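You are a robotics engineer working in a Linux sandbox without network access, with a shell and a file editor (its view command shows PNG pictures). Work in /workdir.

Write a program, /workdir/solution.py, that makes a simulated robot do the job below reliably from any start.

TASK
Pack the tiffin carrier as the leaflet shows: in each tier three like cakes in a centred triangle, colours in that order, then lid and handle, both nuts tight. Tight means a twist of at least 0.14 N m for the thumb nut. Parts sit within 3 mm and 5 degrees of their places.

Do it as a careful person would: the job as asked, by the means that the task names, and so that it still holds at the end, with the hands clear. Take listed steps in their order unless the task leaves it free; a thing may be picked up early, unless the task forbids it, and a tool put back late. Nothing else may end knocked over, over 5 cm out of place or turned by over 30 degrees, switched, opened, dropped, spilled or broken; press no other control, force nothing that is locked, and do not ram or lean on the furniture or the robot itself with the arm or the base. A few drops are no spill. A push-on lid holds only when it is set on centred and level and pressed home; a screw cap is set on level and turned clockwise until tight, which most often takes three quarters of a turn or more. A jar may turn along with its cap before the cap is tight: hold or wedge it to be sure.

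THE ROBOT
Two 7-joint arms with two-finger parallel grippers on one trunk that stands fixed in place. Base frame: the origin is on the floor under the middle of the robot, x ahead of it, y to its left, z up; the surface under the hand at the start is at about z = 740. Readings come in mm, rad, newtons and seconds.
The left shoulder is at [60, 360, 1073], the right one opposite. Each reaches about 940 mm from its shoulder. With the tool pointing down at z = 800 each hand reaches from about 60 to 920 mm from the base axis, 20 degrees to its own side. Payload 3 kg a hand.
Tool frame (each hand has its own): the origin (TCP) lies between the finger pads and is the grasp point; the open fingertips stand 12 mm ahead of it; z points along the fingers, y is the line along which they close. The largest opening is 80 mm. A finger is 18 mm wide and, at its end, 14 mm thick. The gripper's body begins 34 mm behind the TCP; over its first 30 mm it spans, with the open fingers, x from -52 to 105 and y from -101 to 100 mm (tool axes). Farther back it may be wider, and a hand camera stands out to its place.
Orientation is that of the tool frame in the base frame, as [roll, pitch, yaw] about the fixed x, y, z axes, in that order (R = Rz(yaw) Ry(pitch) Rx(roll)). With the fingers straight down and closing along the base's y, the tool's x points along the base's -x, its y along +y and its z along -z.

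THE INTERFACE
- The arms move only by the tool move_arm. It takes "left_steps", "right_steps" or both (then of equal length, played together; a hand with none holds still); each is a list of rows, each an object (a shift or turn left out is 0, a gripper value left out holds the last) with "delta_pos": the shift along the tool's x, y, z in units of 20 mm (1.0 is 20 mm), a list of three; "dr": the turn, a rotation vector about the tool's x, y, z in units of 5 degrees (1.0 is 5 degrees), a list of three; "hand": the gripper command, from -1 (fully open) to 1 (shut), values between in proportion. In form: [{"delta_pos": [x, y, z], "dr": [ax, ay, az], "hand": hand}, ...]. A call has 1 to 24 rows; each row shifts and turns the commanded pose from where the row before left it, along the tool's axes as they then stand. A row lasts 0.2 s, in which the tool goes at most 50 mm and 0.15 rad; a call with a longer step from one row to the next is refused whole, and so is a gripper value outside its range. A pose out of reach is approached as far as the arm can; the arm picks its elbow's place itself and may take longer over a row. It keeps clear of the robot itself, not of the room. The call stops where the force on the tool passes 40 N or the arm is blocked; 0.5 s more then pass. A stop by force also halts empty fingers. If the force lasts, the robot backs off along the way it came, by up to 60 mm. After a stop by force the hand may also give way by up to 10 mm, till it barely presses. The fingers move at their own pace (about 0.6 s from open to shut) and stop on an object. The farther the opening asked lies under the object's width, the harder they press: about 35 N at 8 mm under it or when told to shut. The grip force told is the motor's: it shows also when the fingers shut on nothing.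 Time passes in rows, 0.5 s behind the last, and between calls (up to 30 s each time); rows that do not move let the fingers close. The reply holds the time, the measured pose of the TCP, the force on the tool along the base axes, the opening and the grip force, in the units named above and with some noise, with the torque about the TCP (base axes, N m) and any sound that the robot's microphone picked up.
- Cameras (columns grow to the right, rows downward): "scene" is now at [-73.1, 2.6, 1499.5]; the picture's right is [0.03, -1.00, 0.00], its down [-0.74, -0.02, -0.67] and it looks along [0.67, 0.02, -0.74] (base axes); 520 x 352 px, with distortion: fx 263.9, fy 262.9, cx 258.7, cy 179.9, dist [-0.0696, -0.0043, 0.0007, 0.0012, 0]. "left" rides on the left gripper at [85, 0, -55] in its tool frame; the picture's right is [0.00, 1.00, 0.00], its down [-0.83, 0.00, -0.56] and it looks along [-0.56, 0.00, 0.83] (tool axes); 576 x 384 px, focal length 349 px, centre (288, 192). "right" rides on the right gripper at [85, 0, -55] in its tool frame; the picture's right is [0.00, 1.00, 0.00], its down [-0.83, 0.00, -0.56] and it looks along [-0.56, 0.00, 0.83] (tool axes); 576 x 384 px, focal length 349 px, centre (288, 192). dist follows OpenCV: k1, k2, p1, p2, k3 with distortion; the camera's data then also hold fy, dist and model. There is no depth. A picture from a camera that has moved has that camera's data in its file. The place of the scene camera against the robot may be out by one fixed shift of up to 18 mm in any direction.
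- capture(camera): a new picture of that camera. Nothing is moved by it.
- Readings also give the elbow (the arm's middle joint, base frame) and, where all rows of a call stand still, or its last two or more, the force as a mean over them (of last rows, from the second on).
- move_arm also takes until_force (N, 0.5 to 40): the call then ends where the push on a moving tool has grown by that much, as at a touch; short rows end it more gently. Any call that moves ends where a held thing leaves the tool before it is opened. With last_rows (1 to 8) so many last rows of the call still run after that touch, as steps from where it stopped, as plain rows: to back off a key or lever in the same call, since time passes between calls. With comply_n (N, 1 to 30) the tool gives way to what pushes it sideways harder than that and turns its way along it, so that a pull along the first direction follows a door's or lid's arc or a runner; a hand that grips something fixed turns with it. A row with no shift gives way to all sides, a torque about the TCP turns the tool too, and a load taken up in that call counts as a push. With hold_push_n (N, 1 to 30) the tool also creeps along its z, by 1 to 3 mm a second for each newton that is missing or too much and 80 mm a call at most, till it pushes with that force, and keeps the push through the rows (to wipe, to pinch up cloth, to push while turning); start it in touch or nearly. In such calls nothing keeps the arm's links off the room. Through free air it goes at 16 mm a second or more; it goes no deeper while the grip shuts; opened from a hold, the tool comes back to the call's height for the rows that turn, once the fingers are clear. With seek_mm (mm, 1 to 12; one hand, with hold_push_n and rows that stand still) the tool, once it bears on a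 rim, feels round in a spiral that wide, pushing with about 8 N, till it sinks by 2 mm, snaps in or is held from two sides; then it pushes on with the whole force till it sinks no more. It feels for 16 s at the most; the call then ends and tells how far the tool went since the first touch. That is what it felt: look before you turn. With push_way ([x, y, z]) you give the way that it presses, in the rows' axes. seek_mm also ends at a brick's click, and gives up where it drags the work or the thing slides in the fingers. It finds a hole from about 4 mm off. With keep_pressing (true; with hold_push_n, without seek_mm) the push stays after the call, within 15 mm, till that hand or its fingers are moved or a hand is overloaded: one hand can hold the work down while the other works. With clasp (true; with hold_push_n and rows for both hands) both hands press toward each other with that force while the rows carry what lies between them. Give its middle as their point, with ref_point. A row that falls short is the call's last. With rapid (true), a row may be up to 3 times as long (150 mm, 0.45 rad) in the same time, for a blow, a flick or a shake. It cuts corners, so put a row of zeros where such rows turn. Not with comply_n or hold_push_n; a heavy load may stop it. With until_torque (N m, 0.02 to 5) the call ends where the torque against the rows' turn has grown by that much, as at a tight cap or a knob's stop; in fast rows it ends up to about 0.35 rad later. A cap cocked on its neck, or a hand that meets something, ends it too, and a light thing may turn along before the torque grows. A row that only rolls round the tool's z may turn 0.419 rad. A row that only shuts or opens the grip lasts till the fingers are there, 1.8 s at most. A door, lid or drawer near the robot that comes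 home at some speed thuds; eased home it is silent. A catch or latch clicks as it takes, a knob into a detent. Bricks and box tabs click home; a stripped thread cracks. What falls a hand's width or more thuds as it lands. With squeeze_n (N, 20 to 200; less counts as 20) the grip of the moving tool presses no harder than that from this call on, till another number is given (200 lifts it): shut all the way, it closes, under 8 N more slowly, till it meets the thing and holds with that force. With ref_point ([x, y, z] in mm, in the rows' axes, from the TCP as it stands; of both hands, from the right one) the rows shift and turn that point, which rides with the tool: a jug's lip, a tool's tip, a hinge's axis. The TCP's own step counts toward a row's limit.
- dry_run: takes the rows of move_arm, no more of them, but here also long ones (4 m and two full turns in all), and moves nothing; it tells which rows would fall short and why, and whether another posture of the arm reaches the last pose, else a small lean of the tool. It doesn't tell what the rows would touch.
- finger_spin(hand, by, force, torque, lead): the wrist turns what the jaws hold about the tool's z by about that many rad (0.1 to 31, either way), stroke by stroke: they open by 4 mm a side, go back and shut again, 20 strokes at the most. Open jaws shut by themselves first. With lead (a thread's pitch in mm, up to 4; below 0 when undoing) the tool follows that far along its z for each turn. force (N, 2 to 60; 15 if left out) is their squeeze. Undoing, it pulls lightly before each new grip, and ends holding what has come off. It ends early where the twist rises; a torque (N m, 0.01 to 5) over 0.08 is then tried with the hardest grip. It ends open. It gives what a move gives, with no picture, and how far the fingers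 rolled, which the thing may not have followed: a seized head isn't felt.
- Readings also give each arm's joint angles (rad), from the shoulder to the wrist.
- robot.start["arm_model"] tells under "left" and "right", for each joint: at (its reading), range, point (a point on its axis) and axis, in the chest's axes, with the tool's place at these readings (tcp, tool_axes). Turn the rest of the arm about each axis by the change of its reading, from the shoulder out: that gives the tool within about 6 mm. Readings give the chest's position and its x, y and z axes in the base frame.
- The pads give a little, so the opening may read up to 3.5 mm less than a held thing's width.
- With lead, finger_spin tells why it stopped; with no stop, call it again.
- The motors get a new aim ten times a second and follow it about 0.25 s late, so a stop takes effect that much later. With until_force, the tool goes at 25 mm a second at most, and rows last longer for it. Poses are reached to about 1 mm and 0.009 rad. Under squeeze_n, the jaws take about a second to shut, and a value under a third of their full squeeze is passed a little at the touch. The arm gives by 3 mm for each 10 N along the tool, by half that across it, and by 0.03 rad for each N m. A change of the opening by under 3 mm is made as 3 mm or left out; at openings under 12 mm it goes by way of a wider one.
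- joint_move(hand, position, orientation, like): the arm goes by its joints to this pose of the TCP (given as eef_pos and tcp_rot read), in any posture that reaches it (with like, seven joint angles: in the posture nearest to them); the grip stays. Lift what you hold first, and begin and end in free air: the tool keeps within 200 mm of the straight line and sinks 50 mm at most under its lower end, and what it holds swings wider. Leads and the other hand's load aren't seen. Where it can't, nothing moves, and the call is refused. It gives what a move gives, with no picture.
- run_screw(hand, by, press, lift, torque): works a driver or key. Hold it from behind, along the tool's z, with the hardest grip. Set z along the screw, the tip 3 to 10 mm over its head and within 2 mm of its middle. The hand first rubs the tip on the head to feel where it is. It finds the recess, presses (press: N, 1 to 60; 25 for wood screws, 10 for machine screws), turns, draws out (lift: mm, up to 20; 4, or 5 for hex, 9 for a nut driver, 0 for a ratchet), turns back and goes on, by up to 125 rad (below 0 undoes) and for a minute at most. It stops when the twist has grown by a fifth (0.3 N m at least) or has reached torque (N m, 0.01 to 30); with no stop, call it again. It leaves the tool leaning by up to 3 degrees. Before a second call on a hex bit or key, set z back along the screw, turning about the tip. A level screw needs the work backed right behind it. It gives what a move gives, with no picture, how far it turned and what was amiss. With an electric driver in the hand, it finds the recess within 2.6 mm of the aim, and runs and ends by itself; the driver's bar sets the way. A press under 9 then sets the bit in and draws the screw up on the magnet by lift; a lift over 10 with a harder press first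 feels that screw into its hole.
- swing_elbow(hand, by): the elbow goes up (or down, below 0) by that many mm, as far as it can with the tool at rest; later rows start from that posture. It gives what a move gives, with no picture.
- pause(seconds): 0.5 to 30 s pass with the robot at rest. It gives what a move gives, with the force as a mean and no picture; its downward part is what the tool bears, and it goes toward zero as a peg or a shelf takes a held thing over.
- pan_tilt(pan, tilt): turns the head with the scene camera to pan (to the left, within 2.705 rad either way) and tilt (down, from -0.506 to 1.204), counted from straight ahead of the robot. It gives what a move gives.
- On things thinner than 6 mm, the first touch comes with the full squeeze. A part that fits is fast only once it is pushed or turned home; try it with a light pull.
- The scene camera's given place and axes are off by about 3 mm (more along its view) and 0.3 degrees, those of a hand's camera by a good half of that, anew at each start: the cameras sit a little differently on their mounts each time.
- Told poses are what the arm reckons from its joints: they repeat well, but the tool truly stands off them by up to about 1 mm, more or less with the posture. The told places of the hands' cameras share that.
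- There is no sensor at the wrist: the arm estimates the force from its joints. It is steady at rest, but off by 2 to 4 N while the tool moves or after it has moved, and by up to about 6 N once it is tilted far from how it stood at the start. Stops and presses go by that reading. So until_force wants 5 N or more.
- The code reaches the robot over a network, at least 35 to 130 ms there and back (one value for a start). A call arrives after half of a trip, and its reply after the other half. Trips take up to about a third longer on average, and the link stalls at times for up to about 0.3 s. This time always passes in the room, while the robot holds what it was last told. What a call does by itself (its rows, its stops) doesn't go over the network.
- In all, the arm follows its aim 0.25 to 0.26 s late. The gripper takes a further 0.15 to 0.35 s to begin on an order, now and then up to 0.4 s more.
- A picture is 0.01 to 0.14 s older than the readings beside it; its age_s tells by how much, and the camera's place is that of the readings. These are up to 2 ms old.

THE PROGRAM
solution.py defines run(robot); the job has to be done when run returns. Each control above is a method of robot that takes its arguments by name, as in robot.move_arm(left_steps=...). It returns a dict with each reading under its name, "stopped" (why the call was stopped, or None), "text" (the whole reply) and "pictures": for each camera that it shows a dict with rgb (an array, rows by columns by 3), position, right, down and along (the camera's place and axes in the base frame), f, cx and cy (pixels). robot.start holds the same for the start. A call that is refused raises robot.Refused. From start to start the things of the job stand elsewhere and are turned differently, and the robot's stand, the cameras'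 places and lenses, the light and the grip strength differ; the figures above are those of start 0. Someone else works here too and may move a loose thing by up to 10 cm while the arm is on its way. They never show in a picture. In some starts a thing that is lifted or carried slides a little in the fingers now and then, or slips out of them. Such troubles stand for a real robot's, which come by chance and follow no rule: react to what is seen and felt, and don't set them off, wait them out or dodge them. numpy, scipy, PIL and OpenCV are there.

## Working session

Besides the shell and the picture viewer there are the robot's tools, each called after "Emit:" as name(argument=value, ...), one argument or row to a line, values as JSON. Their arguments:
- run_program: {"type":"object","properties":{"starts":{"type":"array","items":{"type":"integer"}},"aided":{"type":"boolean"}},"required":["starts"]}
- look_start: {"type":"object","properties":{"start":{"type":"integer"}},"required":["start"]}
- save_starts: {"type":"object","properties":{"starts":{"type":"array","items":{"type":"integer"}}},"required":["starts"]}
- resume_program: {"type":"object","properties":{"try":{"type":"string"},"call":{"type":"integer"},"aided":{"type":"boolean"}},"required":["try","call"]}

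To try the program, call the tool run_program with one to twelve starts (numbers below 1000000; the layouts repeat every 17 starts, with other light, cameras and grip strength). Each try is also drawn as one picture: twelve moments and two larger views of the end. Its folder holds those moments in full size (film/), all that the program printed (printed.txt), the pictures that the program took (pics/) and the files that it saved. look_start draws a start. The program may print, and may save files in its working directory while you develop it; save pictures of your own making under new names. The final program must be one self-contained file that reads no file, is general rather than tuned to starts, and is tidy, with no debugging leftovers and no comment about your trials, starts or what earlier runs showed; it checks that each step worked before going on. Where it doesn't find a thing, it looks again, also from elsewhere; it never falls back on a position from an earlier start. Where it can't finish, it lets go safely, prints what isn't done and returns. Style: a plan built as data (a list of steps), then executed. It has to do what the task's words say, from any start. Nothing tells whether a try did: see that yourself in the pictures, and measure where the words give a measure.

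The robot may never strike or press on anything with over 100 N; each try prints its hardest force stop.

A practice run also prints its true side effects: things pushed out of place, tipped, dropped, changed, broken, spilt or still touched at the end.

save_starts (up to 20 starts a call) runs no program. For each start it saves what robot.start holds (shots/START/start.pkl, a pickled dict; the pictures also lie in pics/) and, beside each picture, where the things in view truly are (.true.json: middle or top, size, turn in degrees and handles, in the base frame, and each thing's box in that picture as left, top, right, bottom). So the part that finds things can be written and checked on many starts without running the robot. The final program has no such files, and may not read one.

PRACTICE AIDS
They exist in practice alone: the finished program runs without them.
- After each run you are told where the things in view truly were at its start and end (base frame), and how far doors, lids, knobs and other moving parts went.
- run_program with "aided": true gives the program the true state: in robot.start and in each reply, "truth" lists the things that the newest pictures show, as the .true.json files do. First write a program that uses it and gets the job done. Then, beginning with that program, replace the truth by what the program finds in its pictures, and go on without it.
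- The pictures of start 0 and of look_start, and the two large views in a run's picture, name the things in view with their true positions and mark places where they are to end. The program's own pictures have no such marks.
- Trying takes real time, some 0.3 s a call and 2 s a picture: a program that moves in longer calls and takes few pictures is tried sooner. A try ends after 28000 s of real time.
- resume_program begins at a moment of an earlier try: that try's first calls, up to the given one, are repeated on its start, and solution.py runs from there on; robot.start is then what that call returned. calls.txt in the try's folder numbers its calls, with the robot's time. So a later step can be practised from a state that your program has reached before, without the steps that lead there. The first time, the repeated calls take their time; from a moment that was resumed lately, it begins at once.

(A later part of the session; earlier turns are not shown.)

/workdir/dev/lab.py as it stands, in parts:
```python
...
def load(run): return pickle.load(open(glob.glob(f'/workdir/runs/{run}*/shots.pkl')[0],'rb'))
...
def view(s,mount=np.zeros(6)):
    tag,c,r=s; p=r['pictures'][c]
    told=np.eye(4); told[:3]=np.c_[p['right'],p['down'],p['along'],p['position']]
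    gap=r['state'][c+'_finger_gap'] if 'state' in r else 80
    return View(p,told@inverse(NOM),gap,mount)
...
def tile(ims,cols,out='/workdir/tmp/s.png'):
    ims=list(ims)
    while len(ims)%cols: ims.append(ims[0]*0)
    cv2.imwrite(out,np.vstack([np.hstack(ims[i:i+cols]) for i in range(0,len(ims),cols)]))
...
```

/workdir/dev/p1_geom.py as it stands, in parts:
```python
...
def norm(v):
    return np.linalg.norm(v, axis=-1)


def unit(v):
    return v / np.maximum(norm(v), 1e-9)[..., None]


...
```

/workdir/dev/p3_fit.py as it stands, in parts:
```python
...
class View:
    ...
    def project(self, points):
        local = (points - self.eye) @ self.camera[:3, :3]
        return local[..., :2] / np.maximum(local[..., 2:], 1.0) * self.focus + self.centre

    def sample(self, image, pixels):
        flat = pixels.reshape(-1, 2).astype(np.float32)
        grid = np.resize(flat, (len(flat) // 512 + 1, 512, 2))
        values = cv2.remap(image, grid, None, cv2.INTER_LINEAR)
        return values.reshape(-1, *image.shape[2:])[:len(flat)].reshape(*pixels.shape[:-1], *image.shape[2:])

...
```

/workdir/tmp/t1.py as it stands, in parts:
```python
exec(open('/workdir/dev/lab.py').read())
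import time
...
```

Emit:
run_program(
  starts=[0,1,2,3,4,5,6,7,8],
  aided=true,
)

```text
start 0: the program ran to its end; ended at 27 s after 20 calls; force stops 0; side effects: none; picture: runs/009_start0/film.png
truly, at the start (base frame, mm): tiffin frame middle [643.0, 101.0, 830.0], turned -92.0 degrees; tiffin tier middle [695.0, 310.0, 763.0], turned -78.0 degrees; ang ku cake middle [422.0, 40.0, 751.0], turned -162.0 degrees; ang ku cake middle [785.0, -260.0, 751.0], turned -114.0 degrees; ang ku cake middle [414.0, -215.0, 751.0], turned -58.0 degrees; tiffin tier middle [718.0, -113.0, 763.0], turned -94.0 degrees; pandan cup cake middle [573.0, -229.0, 757.0], turned -112.0 degrees; pandan cup cake middle [417.0, -132.0, 751.0], turned 4.0 degrees; pandan cup cake middle [685.0, -339.0, 751.0], turned 87.0 degrees; tiffin tier middle [828.0, 552.0, 763.0], turned -171.0 degrees; apam cake middle [416.0, 145.0, 753.0], turned 149.0 degrees; apam cake middle [717.0, -273.0, 753.0], turned 84.0 degrees; apam cake middle [537.0, -60.0, 759.0], turned -111.0 degrees; tiffin lid middle [493.0, 315.0, 755.0], turned -117.0 degrees; tiffin handle middle [503.0, 95.0, 762.0], turned -110.0 degrees; thumb nut middle [859.0, 350.0, 747.0], turned 42.0 degrees
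truly, at the end (base frame, mm): tiffin frame middle [643.0, 101.0, 830.0], turned -92.0 degrees; tiffin tier middle [695.0, 310.0, 763.0], turned -78.0 degrees; ang ku cake middle [422.0, 40.0, 751.0], turned -162.0 degrees; ang ku cake middle [785.0, -260.0, 751.0], turned -114.0 degrees; ang ku cake middle [414.0, -215.0, 751.0], turned -58.0 degrees; tiffin tier middle [718.0, -113.0, 763.0], turned -94.0 degrees; pandan cup cake middle [573.0, -229.0, 757.0], turned -112.0 degrees; pandan cup cake middle [417.0, -132.0, 751.0], turned 4.0 degrees; pandan cup cake middle [685.0, -339.0, 751.0], turned 87.0 degrees; tiffin tier middle [828.0, 552.0, 763.0], turned -171.0 degrees; apam cake middle [416.0, 145.0, 753.0], turned 149.0 degrees; apam cake middle [717.0, -273.0, 753.0], turned 84.0 degrees; apam cake middle [537.0, -60.0, 759.0], turned -111.0 degrees; tiffin lid middle [493.0, 315.0, 755.0], turned -117.0 degrees; tiffin handle middle [503.0, 95.0, 762.0], turned -110.0 degrees; thumb nut middle [859.0, 350.0, 747.0], turned 42.0 degrees

start 1: the program ran to its end; ended at 27 s after 20 calls; force stops 0; side effects: none; picture: runs/009_start1/film.png
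truly, at the start (base frame, mm): tiffin frame middle [671.0, 48.0, 830.0], turned -77.0 degrees; tiffin tier middle [686.0, 250.0, 763.0], turned 178.0 degrees; ang ku cake middle [559.0, -221.0, 757.0], turned -50.0 degrees; ang ku cake middle [836.0, -362.0, 751.0], turned -113.0 degrees; ang ku cake middle [713.0, -333.0, 751.0], turned -42.0 degrees; tiffin tier middle [726.0, -187.0, 763.0], turned 30.0 degrees; pandan cup cake middle [485.0, -227.0, 757.0], turned -2.0 degrees; pandan cup cake middle [798.0, -46.0, 751.0], turned -70.0 degrees; pandan cup cake middle [467.0, -339.0, 757.0], turned 141.0 degrees; tiffin tier middle [739.0, 509.0, 763.0], turned -29.0 degrees; apam cake middle [462.0, 119.0, 753.0], turned 110.0 degrees; apam cake middle [512.0, -457.0, 753.0], turned 128.0 degrees; apam cake middle [719.0, -426.0, 753.0], turned -77.0 degrees; tiffin lid middle [502.0, 284.0, 755.0], turned -81.0 degrees; tiffin handle middle [528.0, 42.0, 762.0], turned -82.0 degrees; thumb nut middle [735.0, 348.0, 747.0], turned 106.0 degrees
truly, at the end (base frame, mm): tiffin frame middle [671.0, 48.0, 830.0], turned -77.0 degrees; tiffin tier middle [686.0, 250.0, 763.0], turned 178.0 degrees; ang ku cake middle [559.0, -221.0, 757.0], turned -50.0 degrees; ang ku cake middle [836.0, -362.0, 751.0], turned -113.0 degrees; ang ku cake middle [713.0, -333.0, 751.0], turned -42.0 degrees; tiffin tier middle [726.0, -187.0, 763.0], turned 30.0 degrees; pandan cup cake middle [485.0, -227.0, 757.0], turned -2.0 degrees; pandan cup cake middle [798.0, -46.0, 751.0], turned -70.0 degrees; pandan cup cake middle [467.0, -339.0, 757.0], turned 141.0 degrees; tiffin tier middle [739.0, 509.0, 763.0], turned -29.0 degrees; apam cake middle [462.0, 119.0, 753.0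], turned 110.0 degrees; apam cake middle [512.0, -457.0, 753.0], turned 128.0 degrees; apam cake middle [719.0, -426.0, 753.0], turned -77.0 degrees; tiffin lid middle [502.0, 284.0, 755.0], turned -81.0 degrees; tiffin handle middle [528.0, 42.0, 762.0], turned -82.0 degrees; thumb nut middle [735.0, 348.0, 747.0], turned 106.0 degrees

start 2: the program ran to its end; ended at 27 s after 20 calls; force stops 0; side effects: none; picture: runs/009_start2/film.png
truly, at the start (base frame, mm): tiffin frame middle [677.0, -11.0, 830.0], turned -90.0 degrees; tiffin tier middle [809.0, 202.0, 763.0], turned -93.0 degrees; ang ku cake middle [820.0, -49.0, 751.0], turned 128.0 degrees; ang ku cake middle [586.0, -247.0, 757.0], turned 162.0 degrees; ang ku cake middle [466.0, -213.0, 751.0], turned -148.0 degrees; tiffin tier middle [835.0, -278.0, 763.0], turned 91.0 degrees; pandan cup cake middle [715.0, -227.0, 751.0], turned 158.0 degrees; pandan cup cake middle [704.0, -154.0, 751.0], turned -8.0 degrees; pandan cup cake middle [479.0, -372.0, 751.0], turned 136.0 degrees; tiffin tier middle [573.0, 405.0, 763.0], turned -34.0 degrees; apam cake middle [494.0, -12.0, 753.0], turned 30.0 degrees; apam cake middle [832.0, -447.0, 753.0], turned 44.0 degrees; apam cake middle [574.0, -354.0, 759.0], turned -90.0 degrees; tiffin lid middle [579.0, 209.0, 755.0], turned -80.0 degrees; tiffin handle middle [579.0, -13.0, 762.0], turned -93.0 degrees; thumb nut middle [863.0, 337.0, 747.0], turned 151.0 degrees
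truly, at the end (base frame, mm): tiffin frame middle [677.0, -11.0, 830.0], turned -90.0 degrees; tiffin tier middle [809.0, 202.0, 763.0], turned -93.0 degrees; ang ku cake middle [820.0, -49.0, 751.0], turned 128.0 degrees; ang ku cake middle [586.0, -247.0, 757.0], turned 162.0 degrees; ang ku cake middle [466.0, -213.0, 751.0], turned -148.0 degrees; tiffin tier middle [835.0, -278.0, 763.0], turned 91.0 degrees; pandan cup cake middle [715.0, -227.0, 751.0], turned 158.0 degrees; pandan cup cake middle [704.0, -154.0, 751.0], turned -8.0 degrees; pandan cup cake middle [479.0, -372.0, 751.0], turned 136.0 degrees; tiffin tier middle [573.0, 405.0, 763.0], turned -34.0 degrees; apam cake middle [494.0, -12.0, 753.0], turned 30.0 degrees; apam cake middle [832.0, -447.0, 753.0], turned 44.0 degrees; apam cake middle [574.0, -354.0, 759.0], turned -90.0 degrees; tiffin lid middle [579.0, 209.0, 755.0], turned -80.0 degrees; tiffin handle middle [579.0, -13.0, 762.0], turned -93.0 degrees; thumb nut middle [863.0, 337.0, 747.0], turned 151.0 degrees

start 3: the program ran to its end; ended at 28 s after 20 calls; force stops 0; side effects: none; picture: runs/009_start3/film.png
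truly, at the start (base frame, mm): tiffin frame middle [761.0, 92.0, 830.0], turned -88.0 degrees; tiffin tier middle [811.0, 326.0, 763.0], turned 4.0 degrees; ang ku cake middle [525.0, -186.0, 751.0], turned -134.0 degrees; ang ku cake middle [540.0, -92.0, 754.0], turned 90.0 degrees; ang ku cake middle [609.0, -64.0, 757.0], turned 110.0 degrees; tiffin tier middle [850.0, -154.0, 763.0], turned -7.0 degrees; pandan cup cake middle [809.0, -271.0, 751.0], turned 151.0 degrees; pandan cup cake middle [872.0, 22.0, 751.0], turned -144.0 degrees; pandan cup cake middle [603.0, -175.0, 757.0], turned -107.0 degrees; tiffin tier middle [788.0, 557.0, 763.0], turned -101.0 degrees; apam cake middle [601.0, -343.0, 759.0], turned 25.0 degrees; apam cake middle [547.0, 71.0, 753.0], turned -128.0 degrees; apam cake middle [757.0, -377.0, 753.0], turned -94.0 degrees; tiffin lid middle [600.0, 304.0, 755.0], turned -79.0 degrees; tiffin handle middle [616.0, 95.0, 762.0], turned -88.0 degrees; thumb nut middle [898.0, 168.0, 747.0], turned 61.0 degrees
truly, at the end (base frame, mm): tiffin frame middle [761.0, 92.0, 830.0], turned -88.0 degrees; tiffin tier middle [811.0, 326.0, 763.0], turned 4.0 degrees; ang ku cake middle [525.0, -186.0, 751.0], turned -134.0 degrees; ang ku cake middle [540.0, -92.0, 754.0], turned 90.0 degrees; ang ku cake middle [609.0, -64.0, 757.0], turned 110.0 degrees; tiffin tier middle [850.0, -154.0, 763.0], turned -7.0 degrees; pandan cup cake middle [809.0, -271.0, 751.0], turned 151.0 degrees; pandan cup cake middle [872.0, 22.0, 751.0], turned -144.0 degrees; pandan cup cake middle [603.0, -175.0, 757.0], turned -107.0 degrees; tiffin tier middle [788.0, 557.0, 763.0], turned -101.0 degrees; apam cake middle [601.0, -343.0, 759.0], turned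 25.0 degrees; apam cake middle [547.0, 71.0, 753.0], turned -128.0 degrees; apam cake middle [757.0, -377.0, 753.0], turned -94.0 degrees; tiffin lid middle [600.0, 304.0, 755.0], turned -79.0 degrees; tiffin handle middle [616.0, 95.0, 762.0], turned -88.0 degrees; thumb nut middle [746.0, -315.0, 747.0], turned -139.0 degrees

start 4: the program ran to its end; ended at 27 s after 20 calls; force stops 0; side effects: none; picture: runs/009_start4/film.png
truly, at the start (base frame, mm): tiffin frame middle [676.0, -7.0, 830.0], turned -89.0 degrees; tiffin tier middle [722.0, 197.0, 763.0], turned -84.0 degrees; ang ku cake middle [503.0, 63.0, 751.0], turned 6.0 degrees; ang ku cake middle [603.0, -373.0, 757.0], turned 85.0 degrees; ang ku cake middle [514.0, -457.0, 755.0], turned 28.0 degrees; tiffin tier middle [750.0, -215.0, 763.0], turned -98.0 degrees; pandan cup cake middle [833.0, 15.0, 751.0], turned 0.0 degrees; pandan cup cake middle [469.0, -381.0, 751.0], turned -46.0 degrees; tiffin tier middle [597.0, 471.0, 763.0], turned 117.0 degrees; apam cake middle [891.0, -299.0, 753.0], turned 83.0 degrees; apam cake middle [556.0, -272.0, 759.0], turned -90.0 degrees; apam cake middle [646.0, -501.0, 753.0], turned 156.0 degrees; tiffin lid middle [548.0, 224.0, 755.0], turned 78.0 degrees; tiffin handle middle [569.0, 36.0, 762.0], turned -80.0 degrees; thumb nut middle [895.0, 335.0, 747.0], turned 43.0 degrees; thumb nut middle [742.0, -370.0, 747.0], turned -26.0 degrees
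truly, at the end (base frame, mm): tiffin frame middle [676.0, -7.0, 830.0], turned -89.0 degrees; tiffin tier middle [722.0, 197.0, 763.0], turned -84.0 degrees; ang ku cake middle [503.0, 63.0, 751.0], turned 6.0 degrees; ang ku cake middle [603.0, -373.0, 757.0], turned 85.0 degrees; ang ku cake middle [514.0, -457.0, 755.0], turned 28.0 degrees; tiffin tier middle [750.0, -215.0, 763.0], turned -98.0 degrees; pandan cup cake middle [854.0, -466.0, 751.0], turned -83.0 degrees; pandan cup cake middle [833.0, 15.0, 751.0], turned 0.0 degrees; pandan cup cake middle [469.0, -381.0, 751.0], turned -46.0 degrees; tiffin tier middle [597.0, 471.0, 763.0], turned 117.0 degrees; apam cake middle [891.0, -299.0, 753.0], turned 83.0 degrees; apam cake middle [556.0, -272.0, 759.0], turned -90.0 degrees; apam cake middle [646.0, -501.0, 753.0], turned 156.0 degrees; tiffin lid middle [548.0, 224.0, 755.0], turned 78.0 degrees; tiffin handle middle [569.0, 36.0, 762.0], turned -80.0 degrees; thumb nut middle [895.0, 335.0, 747.0], turned 43.0 degrees

start 5: the program ran to its end; ended at 27 s after 20 calls; force stops 0; side effects: none; picture: runs/009_start5/film.png
truly, at the start (base frame, mm): tiffin frame middle [653.0, 120.0, 830.0], turned 180.0 degrees; tiffin tier middle [726.0, 321.0, 763.0], turned -86.0 degrees; ang ku cake middle [668.0, -325.0, 751.0], turned 134.0 degrees; ang ku cake middle [448.0, 138.0, 751.0], turned -92.0 degrees; ang ku cake middle [447.0, 30.0, 751.0], turned -4.0 degrees; tiffin tier middle [829.0, -245.0, 763.0], turned -66.0 degrees; pandan cup cake middle [530.0, -311.0, 757.0], turned 79.0 degrees; pandan cup cake middle [466.0, -322.0, 757.0], turned 115.0 degrees; pandan cup cake middle [554.0, -185.0, 757.0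], turned 33.0 degrees; tiffin tier middle [606.0, 537.0, 763.0], turned -172.0 degrees; apam cake middle [648.0, -403.0, 753.0], turned 129.0 degrees; apam cake middle [410.0, -139.0, 753.0], turned -100.0 degrees; apam cake middle [571.0, -26.0, 759.0], turned -141.0 degrees; tiffin lid middle [534.0, 345.0, 755.0], turned -70.0 degrees; tiffin handle middle [517.0, 118.0, 762.0], turned -91.0 degrees; thumb nut middle [766.0, 498.0, 747.0], turned -115.0 degrees
truly, at the end (base frame, mm): tiffin frame middle [653.0, 120.0, 830.0], turned 180.0 degrees; tiffin tier middle [726.0, 321.0, 763.0], turned -86.0 degrees; ang ku cake middle [668.0, -325.0, 751.0], turned 134.0 degrees; ang ku cake middle [448.0, 138.0, 751.0], turned -92.0 degrees; ang ku cake middle [447.0, 30.0, 751.0], turned -4.0 degrees; tiffin tier middle [829.0, -245.0, 763.0], turned -66.0 degrees; pandan cup cake middle [530.0, -311.0, 757.0], turned 79.0 degrees; pandan cup cake middle [466.0, -322.0, 757.0], turned 115.0 degrees; pandan cup cake middle [554.0, -185.0, 757.0], turned 33.0 degrees; tiffin tier middle [606.0, 537.0, 763.0], turned -172.0 degrees; apam cake middle [648.0, -403.0, 753.0], turned 129.0 degrees; apam cake middle [410.0, -139.0, 753.0], turned -100.0 degrees; apam cake middle [571.0, -26.0, 759.0], turned -141.0 degrees; tiffin lid middle [534.0, 345.0, 755.0], turned -70.0 degrees; tiffin handle middle [517.0, 118.0, 762.0], turned -91.0 degrees; thumb nut middle [766.0, 498.0, 747.0], turned -115.0 degrees

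start 6: the program ran to its end; ended at 26 s after 20 calls; force stops 0; side effects: none; picture: runs/009_start6/film.png
truly, at the start (base frame, mm): tiffin frame middle [697.0, 47.0, 830.0], turned -15.0 degrees; tiffin tier middle [778.0, 249.0, 763.0], turned -85.0 degrees; ang ku cake middle [472.0, -281.0, 751.0], turned 85.0 degrees; ang ku cake middle [477.0, -194.0, 751.0], turned -178.0 degrees; ang ku cake middle [753.0, -340.0, 751.0], turned -171.0 degrees; tiffin tier middle [811.0, -171.0, 763.0], turned 91.0 degrees; pandan cup cake middle [598.0, -254.0, 757.0], turned -48.0 degrees; pandan cup cake middle [646.0, -341.0, 757.0], turned 156.0 degrees; pandan cup cake middle [670.0, -444.0, 756.0], turned -56.0 degrees; tiffin tier middle [627.0, 471.0, 763.0], turned 109.0 degrees; apam cake middle [512.0, -54.0, 753.0], turned 126.0 degrees; apam cake middle [498.0, 87.0, 753.0], turned 56.0 degrees; apam cake middle [574.0, -389.0, 759.0], turned -99.0 degrees; tiffin lid middle [566.0, 250.0, 755.0], turned -69.0 degrees; tiffin handle middle [565.0, 55.0, 762.0], turned -90.0 degrees; thumb nut middle [877.0, 469.0, 747.0], turned -176.0 degrees
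truly, at the end (base frame, mm): tiffin frame middle [697.0, 47.0, 830.0], turned -15.0 degrees; tiffin tier middle [778.0, 249.0, 763.0], turned -85.0 degrees; ang ku cake middle [472.0, -281.0, 751.0], turned 85.0 degrees; ang ku cake middle [477.0, -194.0, 751.0], turned -178.0 degrees; ang ku cake middle [753.0, -340.0, 751.0], turned -171.0 degrees; tiffin tier middle [811.0, -171.0, 763.0], turned 91.0 degrees; pandan cup cake middle [598.0, -254.0, 757.0], turned -48.0 degrees; pandan cup cake middle [646.0, -341.0, 757.0], turned 156.0 degrees; pandan cup cake middle [670.0, -444.0, 756.0], turned -56.0 degrees; tiffin tier middle [627.0, 471.0, 763.0], turned 109.0 degrees; apam cake middle [512.0, -54.0, 753.0], turned 126.0 degrees; apam cake middle [498.0, 87.0, 753.0], turned 56.0 degrees; apam cake middle [574.0, -389.0, 759.0], turned -99.0 degrees; tiffin lid middle [566.0, 250.0, 755.0], turned -69.0 degrees; tiffin handle middle [565.0, 55.0, 762.0], turned -90.0 degrees; thumb nut middle [868.0, -296.0, 747.0], turned -158.0 degrees

start 7: the program ran to its end; ended at 26 s after 20 calls; force stops 0; side effects: none; picture: runs/009_start7/film.png
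truly, at the start (base frame, mm): tiffin frame middle [708.0, 16.0, 830.0], turned -5.0 degrees; tiffin tier middle [683.0, 197.0, 763.0], turned -177.0 degrees; ang ku cake middle [529.0, -157.0, 757.0], turned 79.0 degrees; ang ku cake middle [723.0, -341.0, 751.0], turned 35.0 degrees; ang ku cake middle [417.0, -227.0, 751.0], turned 75.0 degrees; tiffin tier middle [756.0, -192.0, 763.0], turned 175.0 degrees; pandan cup cake middle [431.0, -337.0, 751.0], turned -153.0 degrees; pandan cup cake middle [443.0, -39.0, 751.0], turned -3.0 degrees; pandan cup cake middle [496.0, -307.0, 757.0], turned -69.0 degrees; tiffin tier middle [569.0, 528.0, 763.0], turned -27.0 degrees; apam cake middle [582.0, -262.0, 759.0], turned -163.0 degrees; apam cake middle [676.0, -418.0, 753.0], turned 179.0 degrees; apam cake middle [498.0, -399.0, 759.0], turned -59.0 degrees; tiffin lid middle [482.0, 315.0, 755.0], turned -171.0 degrees; tiffin handle middle [491.0, 105.0, 762.0], turned 92.0 degrees; thumb nut middle [784.0, 300.0, 747.0], turned 82.0 degrees
truly, at the end (base frame, mm): tiffin frame middle [708.0, 16.0, 830.0], turned -5.0 degrees; tiffin tier middle [683.0, 197.0, 763.0], turned -177.0 degrees; ang ku cake middle [529.0, -157.0, 757.0], turned 79.0 degrees; ang ku cake middle [723.0, -341.0, 751.0], turned 35.0 degrees; ang ku cake middle [417.0, -227.0, 751.0], turned 75.0 degrees; tiffin tier middle [756.0, -192.0, 763.0], turned 175.0 degrees; pandan cup cake middle [431.0, -337.0, 751.0], turned -153.0 degrees; pandan cup cake middle [443.0, -39.0, 751.0], turned -3.0 degrees; pandan cup cake middle [496.0, -307.0, 757.0], turned -69.0 degrees; tiffin tier middle [569.0, 528.0, 763.0], turned -27.0 degrees; apam cake middle [582.0, -262.0, 759.0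], turned -163.0 degrees; apam cake middle [676.0, -418.0, 753.0], turned 179.0 degrees; apam cake middle [498.0, -399.0, 759.0], turned -59.0 degrees; tiffin lid middle [482.0, 315.0, 755.0], turned -171.0 degrees; tiffin handle middle [491.0, 105.0, 762.0], turned 92.0 degrees; thumb nut middle [784.0, 300.0, 747.0], turned 82.0 degrees

start 8: the program ran to its end; ended at 26 s after 20 calls; force stops 0; side effects: none; picture: runs/009_start8/film.png
truly, at the start (base frame, mm): tiffin frame middle [649.0, -11.0, 830.0], turned -92.0 degrees; tiffin tier middle [793.0, 213.0, 763.0], turned 140.0 degrees; ang ku cake middle [793.0, 65.0, 751.0], turned 78.0 degrees; ang ku cake middle [548.0, -241.0, 757.0], turned 91.0 degrees; ang ku cake middle [685.0, -365.0, 751.0], turned -42.0 degrees; tiffin tier middle [806.0, -217.0, 763.0], turned 152.0 degrees; pandan cup cake middle [483.0, -166.0, 751.0], turned -155.0 degrees; pandan cup cake middle [466.0, -272.0, 751.0], turned -78.0 degrees; pandan cup cake middle [798.0, -464.0, 751.0], turned 105.0 degrees; tiffin tier middle [568.0, 436.0, 763.0], turned 164.0 degrees; apam cake middle [585.0, -430.0, 759.0], turned -123.0 degrees; apam cake middle [648.0, -166.0, 758.0], turned 143.0 degrees; apam cake middle [477.0, -339.0, 753.0], turned -78.0 degrees; tiffin lid middle [546.0, 211.0, 755.0], turned -102.0 degrees; tiffin handle middle [509.0, 8.0, 762.0], turned 102.0 degrees; thumb nut middle [728.0, 354.0, 747.0], turned 43.0 degrees
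truly, at the end (base frame, mm): tiffin frame middle [649.0, -11.0, 830.0], turned -92.0 degrees; tiffin tier middle [793.0, 213.0, 763.0], turned 140.0 degrees; ang ku cake middle [793.0, 65.0, 751.0], turned 78.0 degrees; ang ku cake middle [548.0, -241.0, 757.0], turned 91.0 degrees; ang ku cake middle [685.0, -365.0, 751.0], turned -42.0 degrees; tiffin tier middle [806.0, -217.0, 763.0], turned 152.0 degrees; pandan cup cake middle [483.0, -166.0, 751.0], turned -155.0 degrees; pandan cup cake middle [466.0, -272.0, 751.0], turned -78.0 degrees; pandan cup cake middle [798.0, -464.0, 751.0], turned 105.0 degrees; tiffin tier middle [568.0, 436.0, 763.0], turned 164.0 degrees; apam cake middle [585.0, -430.0, 759.0], turned -123.0 degrees; apam cake middle [648.0, -166.0, 758.0], turned 143.0 degrees; apam cake middle [477.0, -339.0, 753.0], turned -78.0 degrees; tiffin lid middle [546.0, 211.0, 755.0], turned -102.0 degrees; tiffin handle middle [509.0, 8.0, 762.0], turned 102.0 degrees; thumb nut middle [728.0, 354.0, 747.0], turned 43.0 degrees
```

```bash
cd /workdir; python3 dev/show.py 009_start3 "[1,2,5,6,0,3,4,7]" 4 0.85
```

```text
(no output)
```

View /workdir/tmp/s.png

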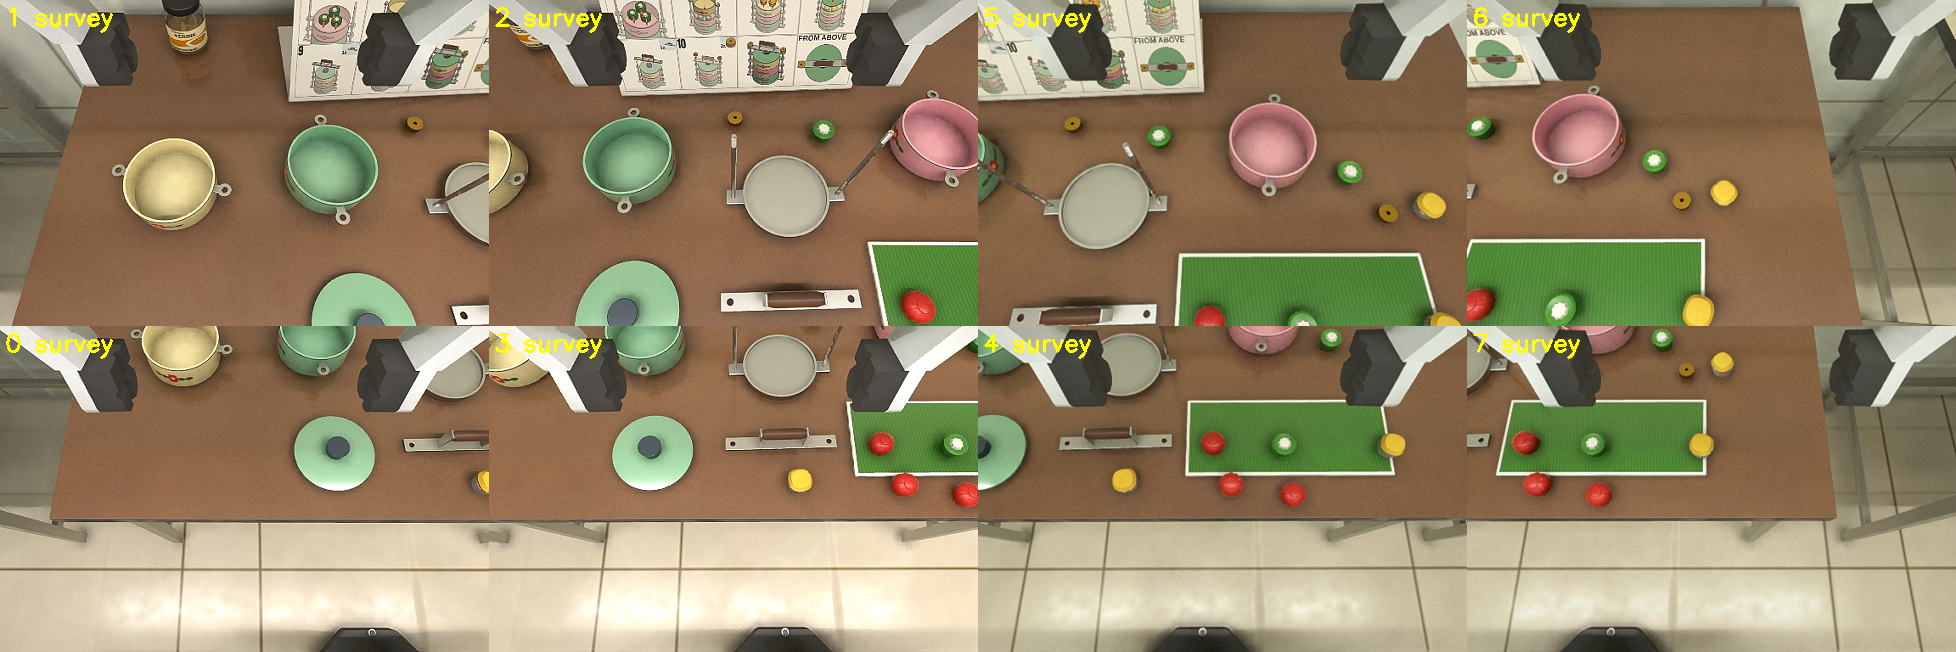

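Emit:
run_program(
  starts=[9,10,11,12,13,14,15,16],
  aided=true,
)

```text
start 9: the program ran to its end; ended at 27 s after 20 calls; force stops 0; side effects: none; picture: runs/010_start9/film.png
truly, at the start (base frame, mm): tiffin frame middle [673.0, 144.0, 830.0], turned -88.0 degrees; tiffin tier middle [769.0, 387.0, 763.0], turned -73.0 degrees; ang ku cake middle [817.0, 166.0, 751.0], turned 42.0 degrees; ang ku cake middle [472.0, -9.0, 751.0], turned 99.0 degrees; ang ku cake middle [669.0, -240.0, 751.0], turned -160.0 degrees; tiffin tier middle [790.0, -78.0, 763.0], turned -169.0 degrees; pandan cup cake middle [482.0, 216.0, 751.0], turned -25.0 degrees; pandan cup cake middle [495.0, 80.0, 751.0], turned -129.0 degrees; pandan cup cake middle [483.0, -231.0, 751.0], turned 157.0 degrees; tiffin tier middle [662.0, 607.0, 763.0], turned 99.0 degrees; apam cake middle [590.0, -289.0, 759.0], turned -54.0 degrees; apam cake middle [518.0, -292.0, 759.0], turned -109.0 degrees; apam cake middle [729.0, -221.0, 753.0], turned -81.0 degrees; tiffin lid middle [573.0, 365.0, 755.0], turned -86.0 degrees; tiffin handle middle [559.0, 165.0, 762.0], turned -96.0 degrees; thumb nut middle [876.0, 101.0, 747.0], turned 21.0 degrees
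truly, at the end (base frame, mm): tiffin frame middle [673.0, 144.0, 830.0], turned -88.0 degrees; tiffin tier middle [769.0, 387.0, 763.0], turned -73.0 degrees; ang ku cake middle [817.0, 166.0, 751.0], turned 42.0 degrees; ang ku cake middle [472.0, -9.0, 751.0], turned 99.0 degrees; ang ku cake middle [669.0, -240.0, 751.0], turned -160.0 degrees; tiffin tier middle [790.0, -78.0, 763.0], turned -169.0 degrees; pandan cup cake middle [482.0, 216.0, 751.0], turned -25.0 degrees; pandan cup cake middle [495.0, 80.0, 751.0], turned -129.0 degrees; pandan cup cake middle [483.0, -231.0, 751.0], turned 157.0 degrees; tiffin tier middle [662.0, 607.0, 763.0], turned 99.0 degrees; apam cake middle [590.0, -289.0, 759.0], turned -54.0 degrees; apam cake middle [518.0, -292.0, 759.0], turned -109.0 degrees; apam cake middle [729.0, -221.0, 753.0], turned -81.0 degrees; tiffin lid middle [573.0, 365.0, 755.0], turned -86.0 degrees; tiffin handle middle [559.0, 165.0, 762.0], turned -96.0 degrees; thumb nut middle [876.0, 101.0, 747.0], turned 21.0 degrees

start 10: the program ran to its end; ended at 28 s after 20 calls; force stops 0; side effects: none; picture: runs/010_start10/film.png
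truly, at the start (base frame, mm): tiffin frame middle [690.0, 0.0, 830.0], turned -90.0 degrees; tiffin tier middle [732.0, 205.0, 763.0], turned -79.0 degrees; ang ku cake middle [488.0, 74.0, 751.0], turned 17.0 degrees; ang ku cake middle [483.0, -264.0, 755.0], turned 113.0 degrees; ang ku cake middle [711.0, -441.0, 751.0], turned 69.0 degrees; tiffin tier middle [853.0, -197.0, 763.0], turned 11.0 degrees; pandan cup cake middle [508.0, -1.0, 751.0], turned 67.0 degrees; pandan cup cake middle [556.0, -468.0, 751.0], turned 6.0 degrees; pandan cup cake middle [536.0, -358.0, 757.0], turned 92.0 degrees; tiffin tier middle [617.0, 417.0, 763.0], turned 172.0 degrees; apam cake middle [604.0, -130.0, 759.0], turned -117.0 degrees; apam cake middle [585.0, -231.0, 759.0], turned 79.0 degrees; apam cake middle [491.0, -100.0, 753.0], turned 76.0 degrees; tiffin lid middle [537.0, 181.0, 755.0], turned -87.0 degrees; tiffin handle middle [582.0, 7.0, 762.0], turned -81.0 degrees; thumb nut middle [836.0, 373.0, 747.0], turned 163.0 degrees
truly, at the end (base frame, mm): tiffin frame middle [690.0, 0.0, 830.0], turned -90.0 degrees; tiffin tier middle [732.0, 205.0, 763.0], turned -79.0 degrees; ang ku cake middle [488.0, 74.0, 751.0], turned 17.0 degrees; ang ku cake middle [483.0, -264.0, 755.0], turned 113.0 degrees; ang ku cake middle [711.0, -441.0, 751.0], turned 69.0 degrees; tiffin tier middle [853.0, -197.0, 763.0], turned 11.0 degrees; pandan cup cake middle [508.0, -1.0, 751.0], turned 67.0 degrees; pandan cup cake middle [556.0, -468.0, 751.0], turned 6.0 degrees; pandan cup cake middle [536.0, -358.0, 757.0], turned 92.0 degrees; tiffin tier middle [617.0, 417.0, 763.0], turned 172.0 degrees; apam cake middle [604.0, -130.0, 759.0], turned -117.0 degrees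; apam cake middle [585.0, -231.0, 759.0], turned 79.0 degrees; apam cake middle [491.0, -100.0, 753.0], turned 76.0 degrees; tiffin lid middle [537.0, 181.0, 755.0], turned -87.0 degrees; tiffin handle middle [582.0, 7.0, 762.0], turned -81.0 degrees; thumb nut middle [836.0, 373.0, 747.0], turned 163.0 degrees

start 11: the program ran to its end; ended at 26 s after 20 calls; force stops 0; side effects: none; picture: runs/010_start11/film.png
truly, at the start (base frame, mm): tiffin frame middle [639.0, -57.0, 830.0], turned -91.0 degrees; tiffin tier middle [768.0, 210.0, 763.0], turned 90.0 degrees; ang ku cake middle [445.0, -286.0, 755.0], turned -8.0 degrees; ang ku cake middle [430.0, -2.0, 751.0], turned -1.0 degrees; ang ku cake middle [728.0, -198.0, 751.0], turned 82.0 degrees; tiffin tier middle [723.0, -439.0, 763.0], turned 3.0 degrees; pandan cup cake middle [809.0, -195.0, 751.0], turned 70.0 degrees; pandan cup cake middle [533.0, -182.0, 757.0], turned 5.0 degrees; pandan cup cake middle [420.0, -422.0, 751.0], turned 118.0 degrees; tiffin tier middle [553.0, 379.0, 763.0], turned 48.0 degrees; apam cake middle [467.0, -101.0, 753.0], turned -95.0 degrees; apam cake middle [605.0, -327.0, 756.0], turned 150.0 degrees; apam cake middle [429.0, -203.0, 753.0], turned 108.0 degrees; tiffin lid middle [523.0, 175.0, 755.0], turned -94.0 degrees; tiffin handle middle [531.0, -15.0, 762.0], turned -86.0 degrees; thumb nut middle [640.0, 125.0, 747.0], turned -40.0 degrees
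truly, at the end (base frame, mm): tiffin frame middle [639.0, -57.0, 830.0], turned -91.0 degrees; tiffin tier middle [768.0, 210.0, 763.0], turned 90.0 degrees; ang ku cake middle [445.0, -286.0, 755.0], turned -8.0 degrees; ang ku cake middle [430.0, -2.0, 751.0], turned -1.0 degrees; ang ku cake middle [728.0, -198.0, 751.0], turned 82.0 degrees; tiffin tier middle [723.0, -439.0, 763.0], turned 3.0 degrees; pandan cup cake middle [809.0, -195.0, 751.0], turned 70.0 degrees; pandan cup cake middle [533.0, -182.0, 757.0], turned 5.0 degrees; pandan cup cake middle [420.0, -422.0, 751.0], turned 118.0 degrees; tiffin tier middle [553.0, 379.0, 763.0], turned 48.0 degrees; apam cake middle [467.0, -101.0, 753.0], turned -95.0 degrees; apam cake middle [605.0, -327.0, 756.0], turned 150.0 degrees; apam cake middle [429.0, -203.0, 753.0], turned 108.0 degrees; tiffin lid middle [523.0, 175.0, 755.0], turned -94.0 degrees; tiffin handle middle [531.0, -15.0, 762.0], turned -86.0 degrees; thumb nut middle [640.0, 125.0, 747.0], turned -40.0 degrees

start 12: the program ran to its end; ended at 26 s after 20 calls; force stops 0; side effects: none; picture: runs/010_start12/film.png
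truly, at the start (base frame, mm): tiffin frame middle [752.0, 35.0, 830.0], turned -162.0 degrees; tiffin tier middle [792.0, 254.0, 763.0], turned -85.0 degrees; ang ku cake middle [658.0, -476.0, 751.0], turned -21.0 degrees; ang ku cake middle [534.0, -199.0, 751.0], turned -67.0 degrees; ang ku cake middle [699.0, -309.0, 755.0], turned -39.0 degrees; tiffin tier middle [783.0, -165.0, 763.0], turned -84.0 degrees; pandan cup cake middle [822.0, -359.0, 751.0], turned -72.0 degrees; pandan cup cake middle [530.0, -294.0, 751.0], turned -82.0 degrees; pandan cup cake middle [736.0, -428.0, 751.0], turned -30.0 degrees; tiffin tier middle [750.0, 513.0, 763.0], turned -104.0 degrees; apam cake middle [494.0, -97.0, 753.0], turned 147.0 degrees; apam cake middle [596.0, -357.0, 759.0], turned -159.0 degrees; apam cake middle [675.0, -387.0, 759.0], turned 5.0 degrees; tiffin lid middle [610.0, 297.0, 755.0], turned -88.0 degrees; tiffin handle middle [591.0, 118.0, 762.0], turned -73.0 degrees; thumb nut middle [524.0, 404.0, 747.0], turned -82.0 degrees
truly, at the end (base frame, mm): tiffin frame middle [752.0, 35.0, 830.0], turned -162.0 degrees; tiffin tier middle [792.0, 254.0, 763.0], turned -85.0 degrees; ang ku cake middle [658.0, -476.0, 751.0], turned -21.0 degrees; ang ku cake middle [534.0, -199.0, 751.0], turned -67.0 degrees; ang ku cake middle [699.0, -309.0, 755.0], turned -39.0 degrees; tiffin tier middle [783.0, -165.0, 763.0], turned -84.0 degrees; pandan cup cake middle [822.0, -359.0, 751.0], turned -72.0 degrees; pandan cup cake middle [530.0, -294.0, 751.0], turned -82.0 degrees; pandan cup cake middle [736.0, -428.0, 751.0], turned -30.0 degrees; tiffin tier middle [750.0, 513.0, 763.0], turned -104.0 degrees; apam cake middle [494.0, -97.0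, 753.0], turned 147.0 degrees; apam cake middle [596.0, -357.0, 759.0], turned -159.0 degrees; apam cake middle [675.0, -387.0, 759.0], turned 5.0 degrees; tiffin lid middle [610.0, 297.0, 755.0], turned -88.0 degrees; tiffin handle middle [591.0, 118.0, 762.0], turned -73.0 degrees; thumb nut middle [524.0, 404.0, 747.0], turned -82.0 degrees

start 13: the program ran to its end; ended at 27 s after 20 calls; force stops 0; side effects: none; picture: runs/010_start13/film.png
truly, at the start (base frame, mm): tiffin frame middle [750.0, 130.0, 830.0], turned -179.0 degrees; tiffin tier middle [781.0, 323.0, 763.0], turned -86.0 degrees; ang ku cake middle [483.0, 74.0, 751.0], turned 177.0 degrees; ang ku cake middle [627.0, -106.0, 757.0], turned -165.0 degrees; ang ku cake middle [679.0, -290.0, 751.0], turned -52.0 degrees; tiffin tier middle [761.0, -131.0, 763.0], turned -98.0 degrees; pandan cup cake middle [679.0, 17.0, 751.0], turned -172.0 degrees; pandan cup cake middle [490.0, 148.0, 751.0], turned 47.0 degrees; pandan cup cake middle [846.0, -340.0, 751.0], turned 103.0 degrees; tiffin tier middle [612.0, 556.0, 763.0], turned -134.0 degrees; apam cake middle [554.0, -46.0, 759.0], turned -139.0 degrees; apam cake middle [450.0, -292.0, 753.0], turned 45.0 degrees; apam cake middle [523.0, -326.0, 759.0], turned -106.0 degrees; tiffin lid middle [586.0, 341.0, 755.0], turned 33.0 degrees; tiffin handle middle [586.0, 143.0, 762.0], turned -75.0 degrees; thumb nut middle [773.0, 552.0, 747.0], turned -30.0 degrees
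truly, at the end (base frame, mm): tiffin frame middle [750.0, 130.0, 830.0], turned -179.0 degrees; tiffin tier middle [781.0, 323.0, 763.0], turned -86.0 degrees; ang ku cake middle [483.0, 74.0, 751.0], turned 177.0 degrees; ang ku cake middle [627.0, -106.0, 757.0], turned -165.0 degrees; ang ku cake middle [679.0, -290.0, 751.0], turned -52.0 degrees; tiffin tier middle [761.0, -131.0, 763.0], turned -98.0 degrees; pandan cup cake middle [679.0, 17.0, 751.0], turned -172.0 degrees; pandan cup cake middle [490.0, 148.0, 751.0], turned 47.0 degrees; pandan cup cake middle [846.0, -340.0, 751.0], turned 103.0 degrees; tiffin tier middle [612.0, 556.0, 763.0], turned -134.0 degrees; apam cake middle [554.0, -46.0, 759.0], turned -139.0 degrees; apam cake middle [450.0, -292.0, 753.0], turned 45.0 degrees; apam cake middle [523.0, -326.0, 759.0], turned -106.0 degrees; tiffin lid middle [586.0, 341.0, 755.0], turned 33.0 degrees; tiffin handle middle [586.0, 143.0, 762.0], turned -75.0 degrees; thumb nut middle [773.0, 552.0, 747.0], turned -30.0 degrees

start 14: the program ran to its end; ended at 26 s after 20 calls; force stops 0; side effects: none; picture: runs/010_start14/film.png
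truly, at the start (base frame, mm): tiffin frame middle [721.0, 43.0, 830.0], turned 89.0 degrees; tiffin tier middle [755.0, 272.0, 763.0], turned -81.0 degrees; ang ku cake middle [492.0, -349.0, 757.0], turned -92.0 degrees; ang ku cake middle [629.0, -413.0, 751.0], turned -25.0 degrees; ang ku cake middle [518.0, -10.0, 751.0], turned 36.0 degrees; tiffin tier middle [748.0, -128.0, 763.0], turned 180.0 degrees; pandan cup cake middle [702.0, -272.0, 751.0], turned -6.0 degrees; pandan cup cake middle [611.0, -273.0, 751.0], turned 146.0 degrees; pandan cup cake middle [431.0, -146.0, 751.0], turned 72.0 degrees; tiffin tier middle [536.0, 531.0, 763.0], turned 128.0 degrees; apam cake middle [428.0, 7.0, 753.0], turned -111.0 degrees; apam cake middle [517.0, -445.0, 753.0], turned -88.0 degrees; apam cake middle [810.0, -229.0, 753.0], turned 100.0 degrees; tiffin lid middle [518.0, 220.0, 755.0], turned 21.0 degrees; tiffin handle middle [522.0, 65.0, 762.0], turned -3.0 degrees; thumb nut middle [685.0, 463.0, 747.0], turned 73.0 degrees
truly, at the end (base frame, mm): tiffin frame middle [721.0, 43.0, 830.0], turned 89.0 degrees; tiffin tier middle [755.0, 272.0, 763.0], turned -81.0 degrees; ang ku cake middle [492.0, -349.0, 757.0], turned -92.0 degrees; ang ku cake middle [629.0, -413.0, 751.0], turned -25.0 degrees; ang ku cake middle [518.0, -10.0, 751.0], turned 36.0 degrees; tiffin tier middle [748.0, -128.0, 763.0], turned 180.0 degrees; pandan cup cake middle [702.0, -272.0, 751.0], turned -6.0 degrees; pandan cup cake middle [611.0, -273.0, 751.0], turned 146.0 degrees; pandan cup cake middle [431.0, -146.0, 751.0], turned 72.0 degrees; tiffin tier middle [536.0, 531.0, 763.0], turned 128.0 degrees; apam cake middle [428.0, 7.0, 753.0], turned -111.0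 degrees; apam cake middle [517.0, -445.0, 753.0], turned -88.0 degrees; apam cake middle [810.0, -229.0, 753.0], turned 100.0 degrees; tiffin lid middle [518.0, 220.0, 755.0], turned 21.0 degrees; tiffin handle middle [522.0, 65.0, 762.0], turned -3.0 degrees; thumb nut middle [685.0, 463.0, 747.0], turned 73.0 degrees

start 15: the program ran to its end; ended at 28 s after 20 calls; force stops 0; side effects: none; picture: runs/010_start15/film.png
truly, at the start (base frame, mm): tiffin frame middle [740.0, 0.0, 830.0], turned -90.0 degrees; tiffin tier middle [823.0, 195.0, 763.0], turned 165.0 degrees; ang ku cake middle [860.0, -105.0, 751.0], turned 153.0 degrees; ang ku cake middle [544.0, -36.0, 751.0], turned -144.0 degrees; ang ku cake middle [529.0, -129.0, 751.0], turned -88.0 degrees; tiffin tier middle [838.0, -274.0, 763.0], turned -98.0 degrees; pandan cup cake middle [772.0, -140.0, 751.0], turned 100.0 degrees; pandan cup cake middle [590.0, -449.0, 756.0], turned -21.0 degrees; pandan cup cake middle [708.0, -458.0, 754.0], turned -119.0 degrees; tiffin tier middle [713.0, 437.0, 763.0], turned -42.0 degrees; apam cake middle [661.0, -163.0, 759.0], turned -55.0 degrees; apam cake middle [518.0, -194.0, 753.0], turned 67.0 degrees; apam cake middle [657.0, -282.0, 759.0], turned 88.0 degrees; tiffin lid middle [604.0, 230.0, 755.0], turned -91.0 degrees; tiffin handle middle [624.0, 51.0, 762.0], turned -77.0 degrees; thumb nut middle [874.0, 340.0, 747.0], turned -157.0 degrees
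truly, at the end (base frame, mm): tiffin frame middle [740.0, 0.0, 830.0], turned -90.0 degrees; tiffin tier middle [823.0, 195.0, 763.0], turned 165.0 degrees; ang ku cake middle [860.0, -105.0, 751.0], turned 153.0 degrees; ang ku cake middle [544.0, -36.0, 751.0], turned -144.0 degrees; ang ku cake middle [529.0, -129.0, 751.0], turned -88.0 degrees; tiffin tier middle [838.0, -274.0, 763.0], turned -98.0 degrees; pandan cup cake middle [772.0, -140.0, 751.0], turned 100.0 degrees; pandan cup cake middle [590.0, -449.0, 756.0], turned -21.0 degrees; pandan cup cake middle [708.0, -458.0, 754.0], turned -119.0 degrees; tiffin tier middle [713.0, 437.0, 763.0], turned -42.0 degrees; apam cake middle [661.0, -163.0, 759.0], turned -55.0 degrees; apam cake middle [518.0, -194.0, 753.0], turned 67.0 degrees; apam cake middle [657.0, -282.0, 759.0], turned 88.0 degrees; tiffin lid middle [604.0, 230.0, 755.0], turned -91.0 degrees; tiffin handle middle [624.0, 51.0, 762.0], turned -77.0 degrees; thumb nut middle [829.0, -433.0, 747.0], turned 63.0 degrees

start 16: the program ran to its end; ended at 25 s after 20 calls; force stops 0; side effects: none; picture: runs/010_start16/film.png
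truly, at the start (base frame, mm): tiffin frame middle [602.0, 39.0, 830.0], turned -86.0 degrees; tiffin tier middle [655.0, 278.0, 763.0], turned -113.0 degrees; ang ku cake middle [737.0, -30.0, 751.0], turned -54.0 degrees; ang ku cake middle [518.0, -226.0, 757.0], turned 19.0 degrees; ang ku cake middle [545.0, -499.0, 751.0], turned -48.0 degrees; tiffin tier middle [685.0, -176.0, 763.0], turned 104.0 degrees; pandan cup cake middle [537.0, -290.0, 757.0], turned 164.0 degrees; pandan cup cake middle [612.0, -407.0, 751.0], turned 73.0 degrees; pandan cup cake middle [474.0, -79.0, 757.0], turned 119.0 degrees; tiffin tier middle [435.0, 445.0, 763.0], turned 15.0 degrees; apam cake middle [398.0, -397.0, 757.0], turned 41.0 degrees; apam cake middle [376.0, -63.0, 753.0], turned -58.0 degrees; apam cake middle [656.0, -332.0, 753.0], turned 41.0 degrees; tiffin lid middle [474.0, 246.0, 755.0], turned -88.0 degrees; tiffin handle middle [445.0, 67.0, 762.0], turned 50.0 degrees; thumb nut middle [813.0, 286.0, 747.0], turned -99.0 degrees
truly, at the end (base frame, mm): tiffin frame middle [602.0, 39.0, 830.0], turned -86.0 degrees; tiffin tier middle [655.0, 278.0, 763.0], turned -113.0 degrees; ang ku cake middle [737.0, -30.0, 751.0], turned -54.0 degrees; ang ku cake middle [518.0, -226.0, 757.0], turned 19.0 degrees; ang ku cake middle [545.0, -499.0, 751.0], turned -48.0 degrees; tiffin tier middle [685.0, -176.0, 763.0], turned 104.0 degrees; pandan cup cake middle [537.0, -290.0, 757.0], turned 164.0 degrees; pandan cup cake middle [612.0, -407.0, 751.0], turned 73.0 degrees; pandan cup cake middle [474.0, -79.0, 757.0], turned 119.0 degrees; tiffin tier middle [435.0, 445.0, 763.0], turned 15.0 degrees; apam cake middle [398.0, -397.0, 757.0], turned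 41.0 degrees; apam cake middle [376.0, -63.0, 753.0], turned -58.0 degrees; apam cake middle [656.0, -332.0, 753.0], turned 41.0 degrees; tiffin lid middle [474.0, 246.0, 755.0], turned -88.0 degrees; tiffin handle middle [445.0, 67.0, 762.0], turned 50.0 degrees; thumb nut middle [813.0, 286.0, 747.0], turned -99.0 degrees
```

```bash
cd /workdir; cat >> dev/lab.py <<'E'
def survey_shots(k): return pickle.load(open(f'/workdir/runs/{"009" if k<9 else "010"}_start{k}/shots.pkl','rb'))
def true_things(shots):
    out=[]
    for s in shots:
        for t in s[2].get('truth',[]):
            if not any(u['name']==t['name'] and norm(np.subtract(u['centre'],t['centre']))<12 for u in out): out.append(t)
    return out
E
cat > tmp/t2.py <<'E'
exec(open('/workdir/dev/lab.py').read())
import sys
ims=[]
xs=np.arange(1200,280,-2.);ys=np.arange(850,-750,-2.)
G=np.stack([*np.meshgrid(xs,ys,indexing='ij'),np.full((len(xs),len(ys)),740.)],-1)
for k in eval(sys.argv[1]):
    sh=survey_shots(k); vs=[view(s) for s in sh[:8]]
    best=np.full(G.shape[:2],-1.); M=np.zeros(G.shape,np.float32)
    for v in vs:
        px=v.project(G); o=v.sample(v.open,px)>0; st=unit(v.eye-G)[...,2]*o-(~o)*2
        m=st>best; M[m]=v.sample(v.rgb,px)[m]; best=np.maximum(best,st)
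    im=np.clip(M[...,::-1],0,255).astype(np.uint8).copy(); cv2.putText(im,str(k),(5,25),0,.8,(0,255,255),2)
    ims.append(cv2.resize(im,None,fx=.8,fy=.8,interpolation=cv2.INTER_AREA))
    print(k,len(true_things(sh)),[t['centre'] for t in true_things(sh) if 'nut' in t['name']])
tile(ims,3)
E
python3 tmp/t2.py "range(9)"; cp tmp/s.png tmp/s1.png; python3 tmp/t2.py "range(9,17)"
```

```text
0 16 [[859.0, 350.0, 747.0]]
1 16 [[735.0, 348.0, 747.0]]
2 17 [[863.0, 337.0, 747.0], [795.0, -153.0, 747.0]]
3 17 [[746.0, -315.0, 747.0], [898.0, 168.0, 747.0]]
4 18 [[895.0, 335.0, 747.0], [742.0, -370.0, 747.0]]
5 16 [[766.0, 498.0, 747.0]]
6 18 [[868.0, -296.0, 747.0], [877.0, 469.0, 747.0]]
7 16 [[784.0, 300.0, 747.0]]
8 16 [[728.0, 354.0, 747.0]]
9 17 [[876.0, 101.0, 747.0], [841.0, -212.0, 747.0]]
10 16 [[836.0, 373.0, 747.0]]
11 16 [[640.0, 125.0, 747.0]]
12 16 [[524.0, 404.0, 747.0]]
13 16 [[773.0, 552.0, 747.0]]
14 16 [[685.0, 463.0, 747.0]]
15 18 [[829.0, -433.0, 747.0], [874.0, 340.0, 747.0]]
16 16 [[813.0, 286.0, 747.0]]
```

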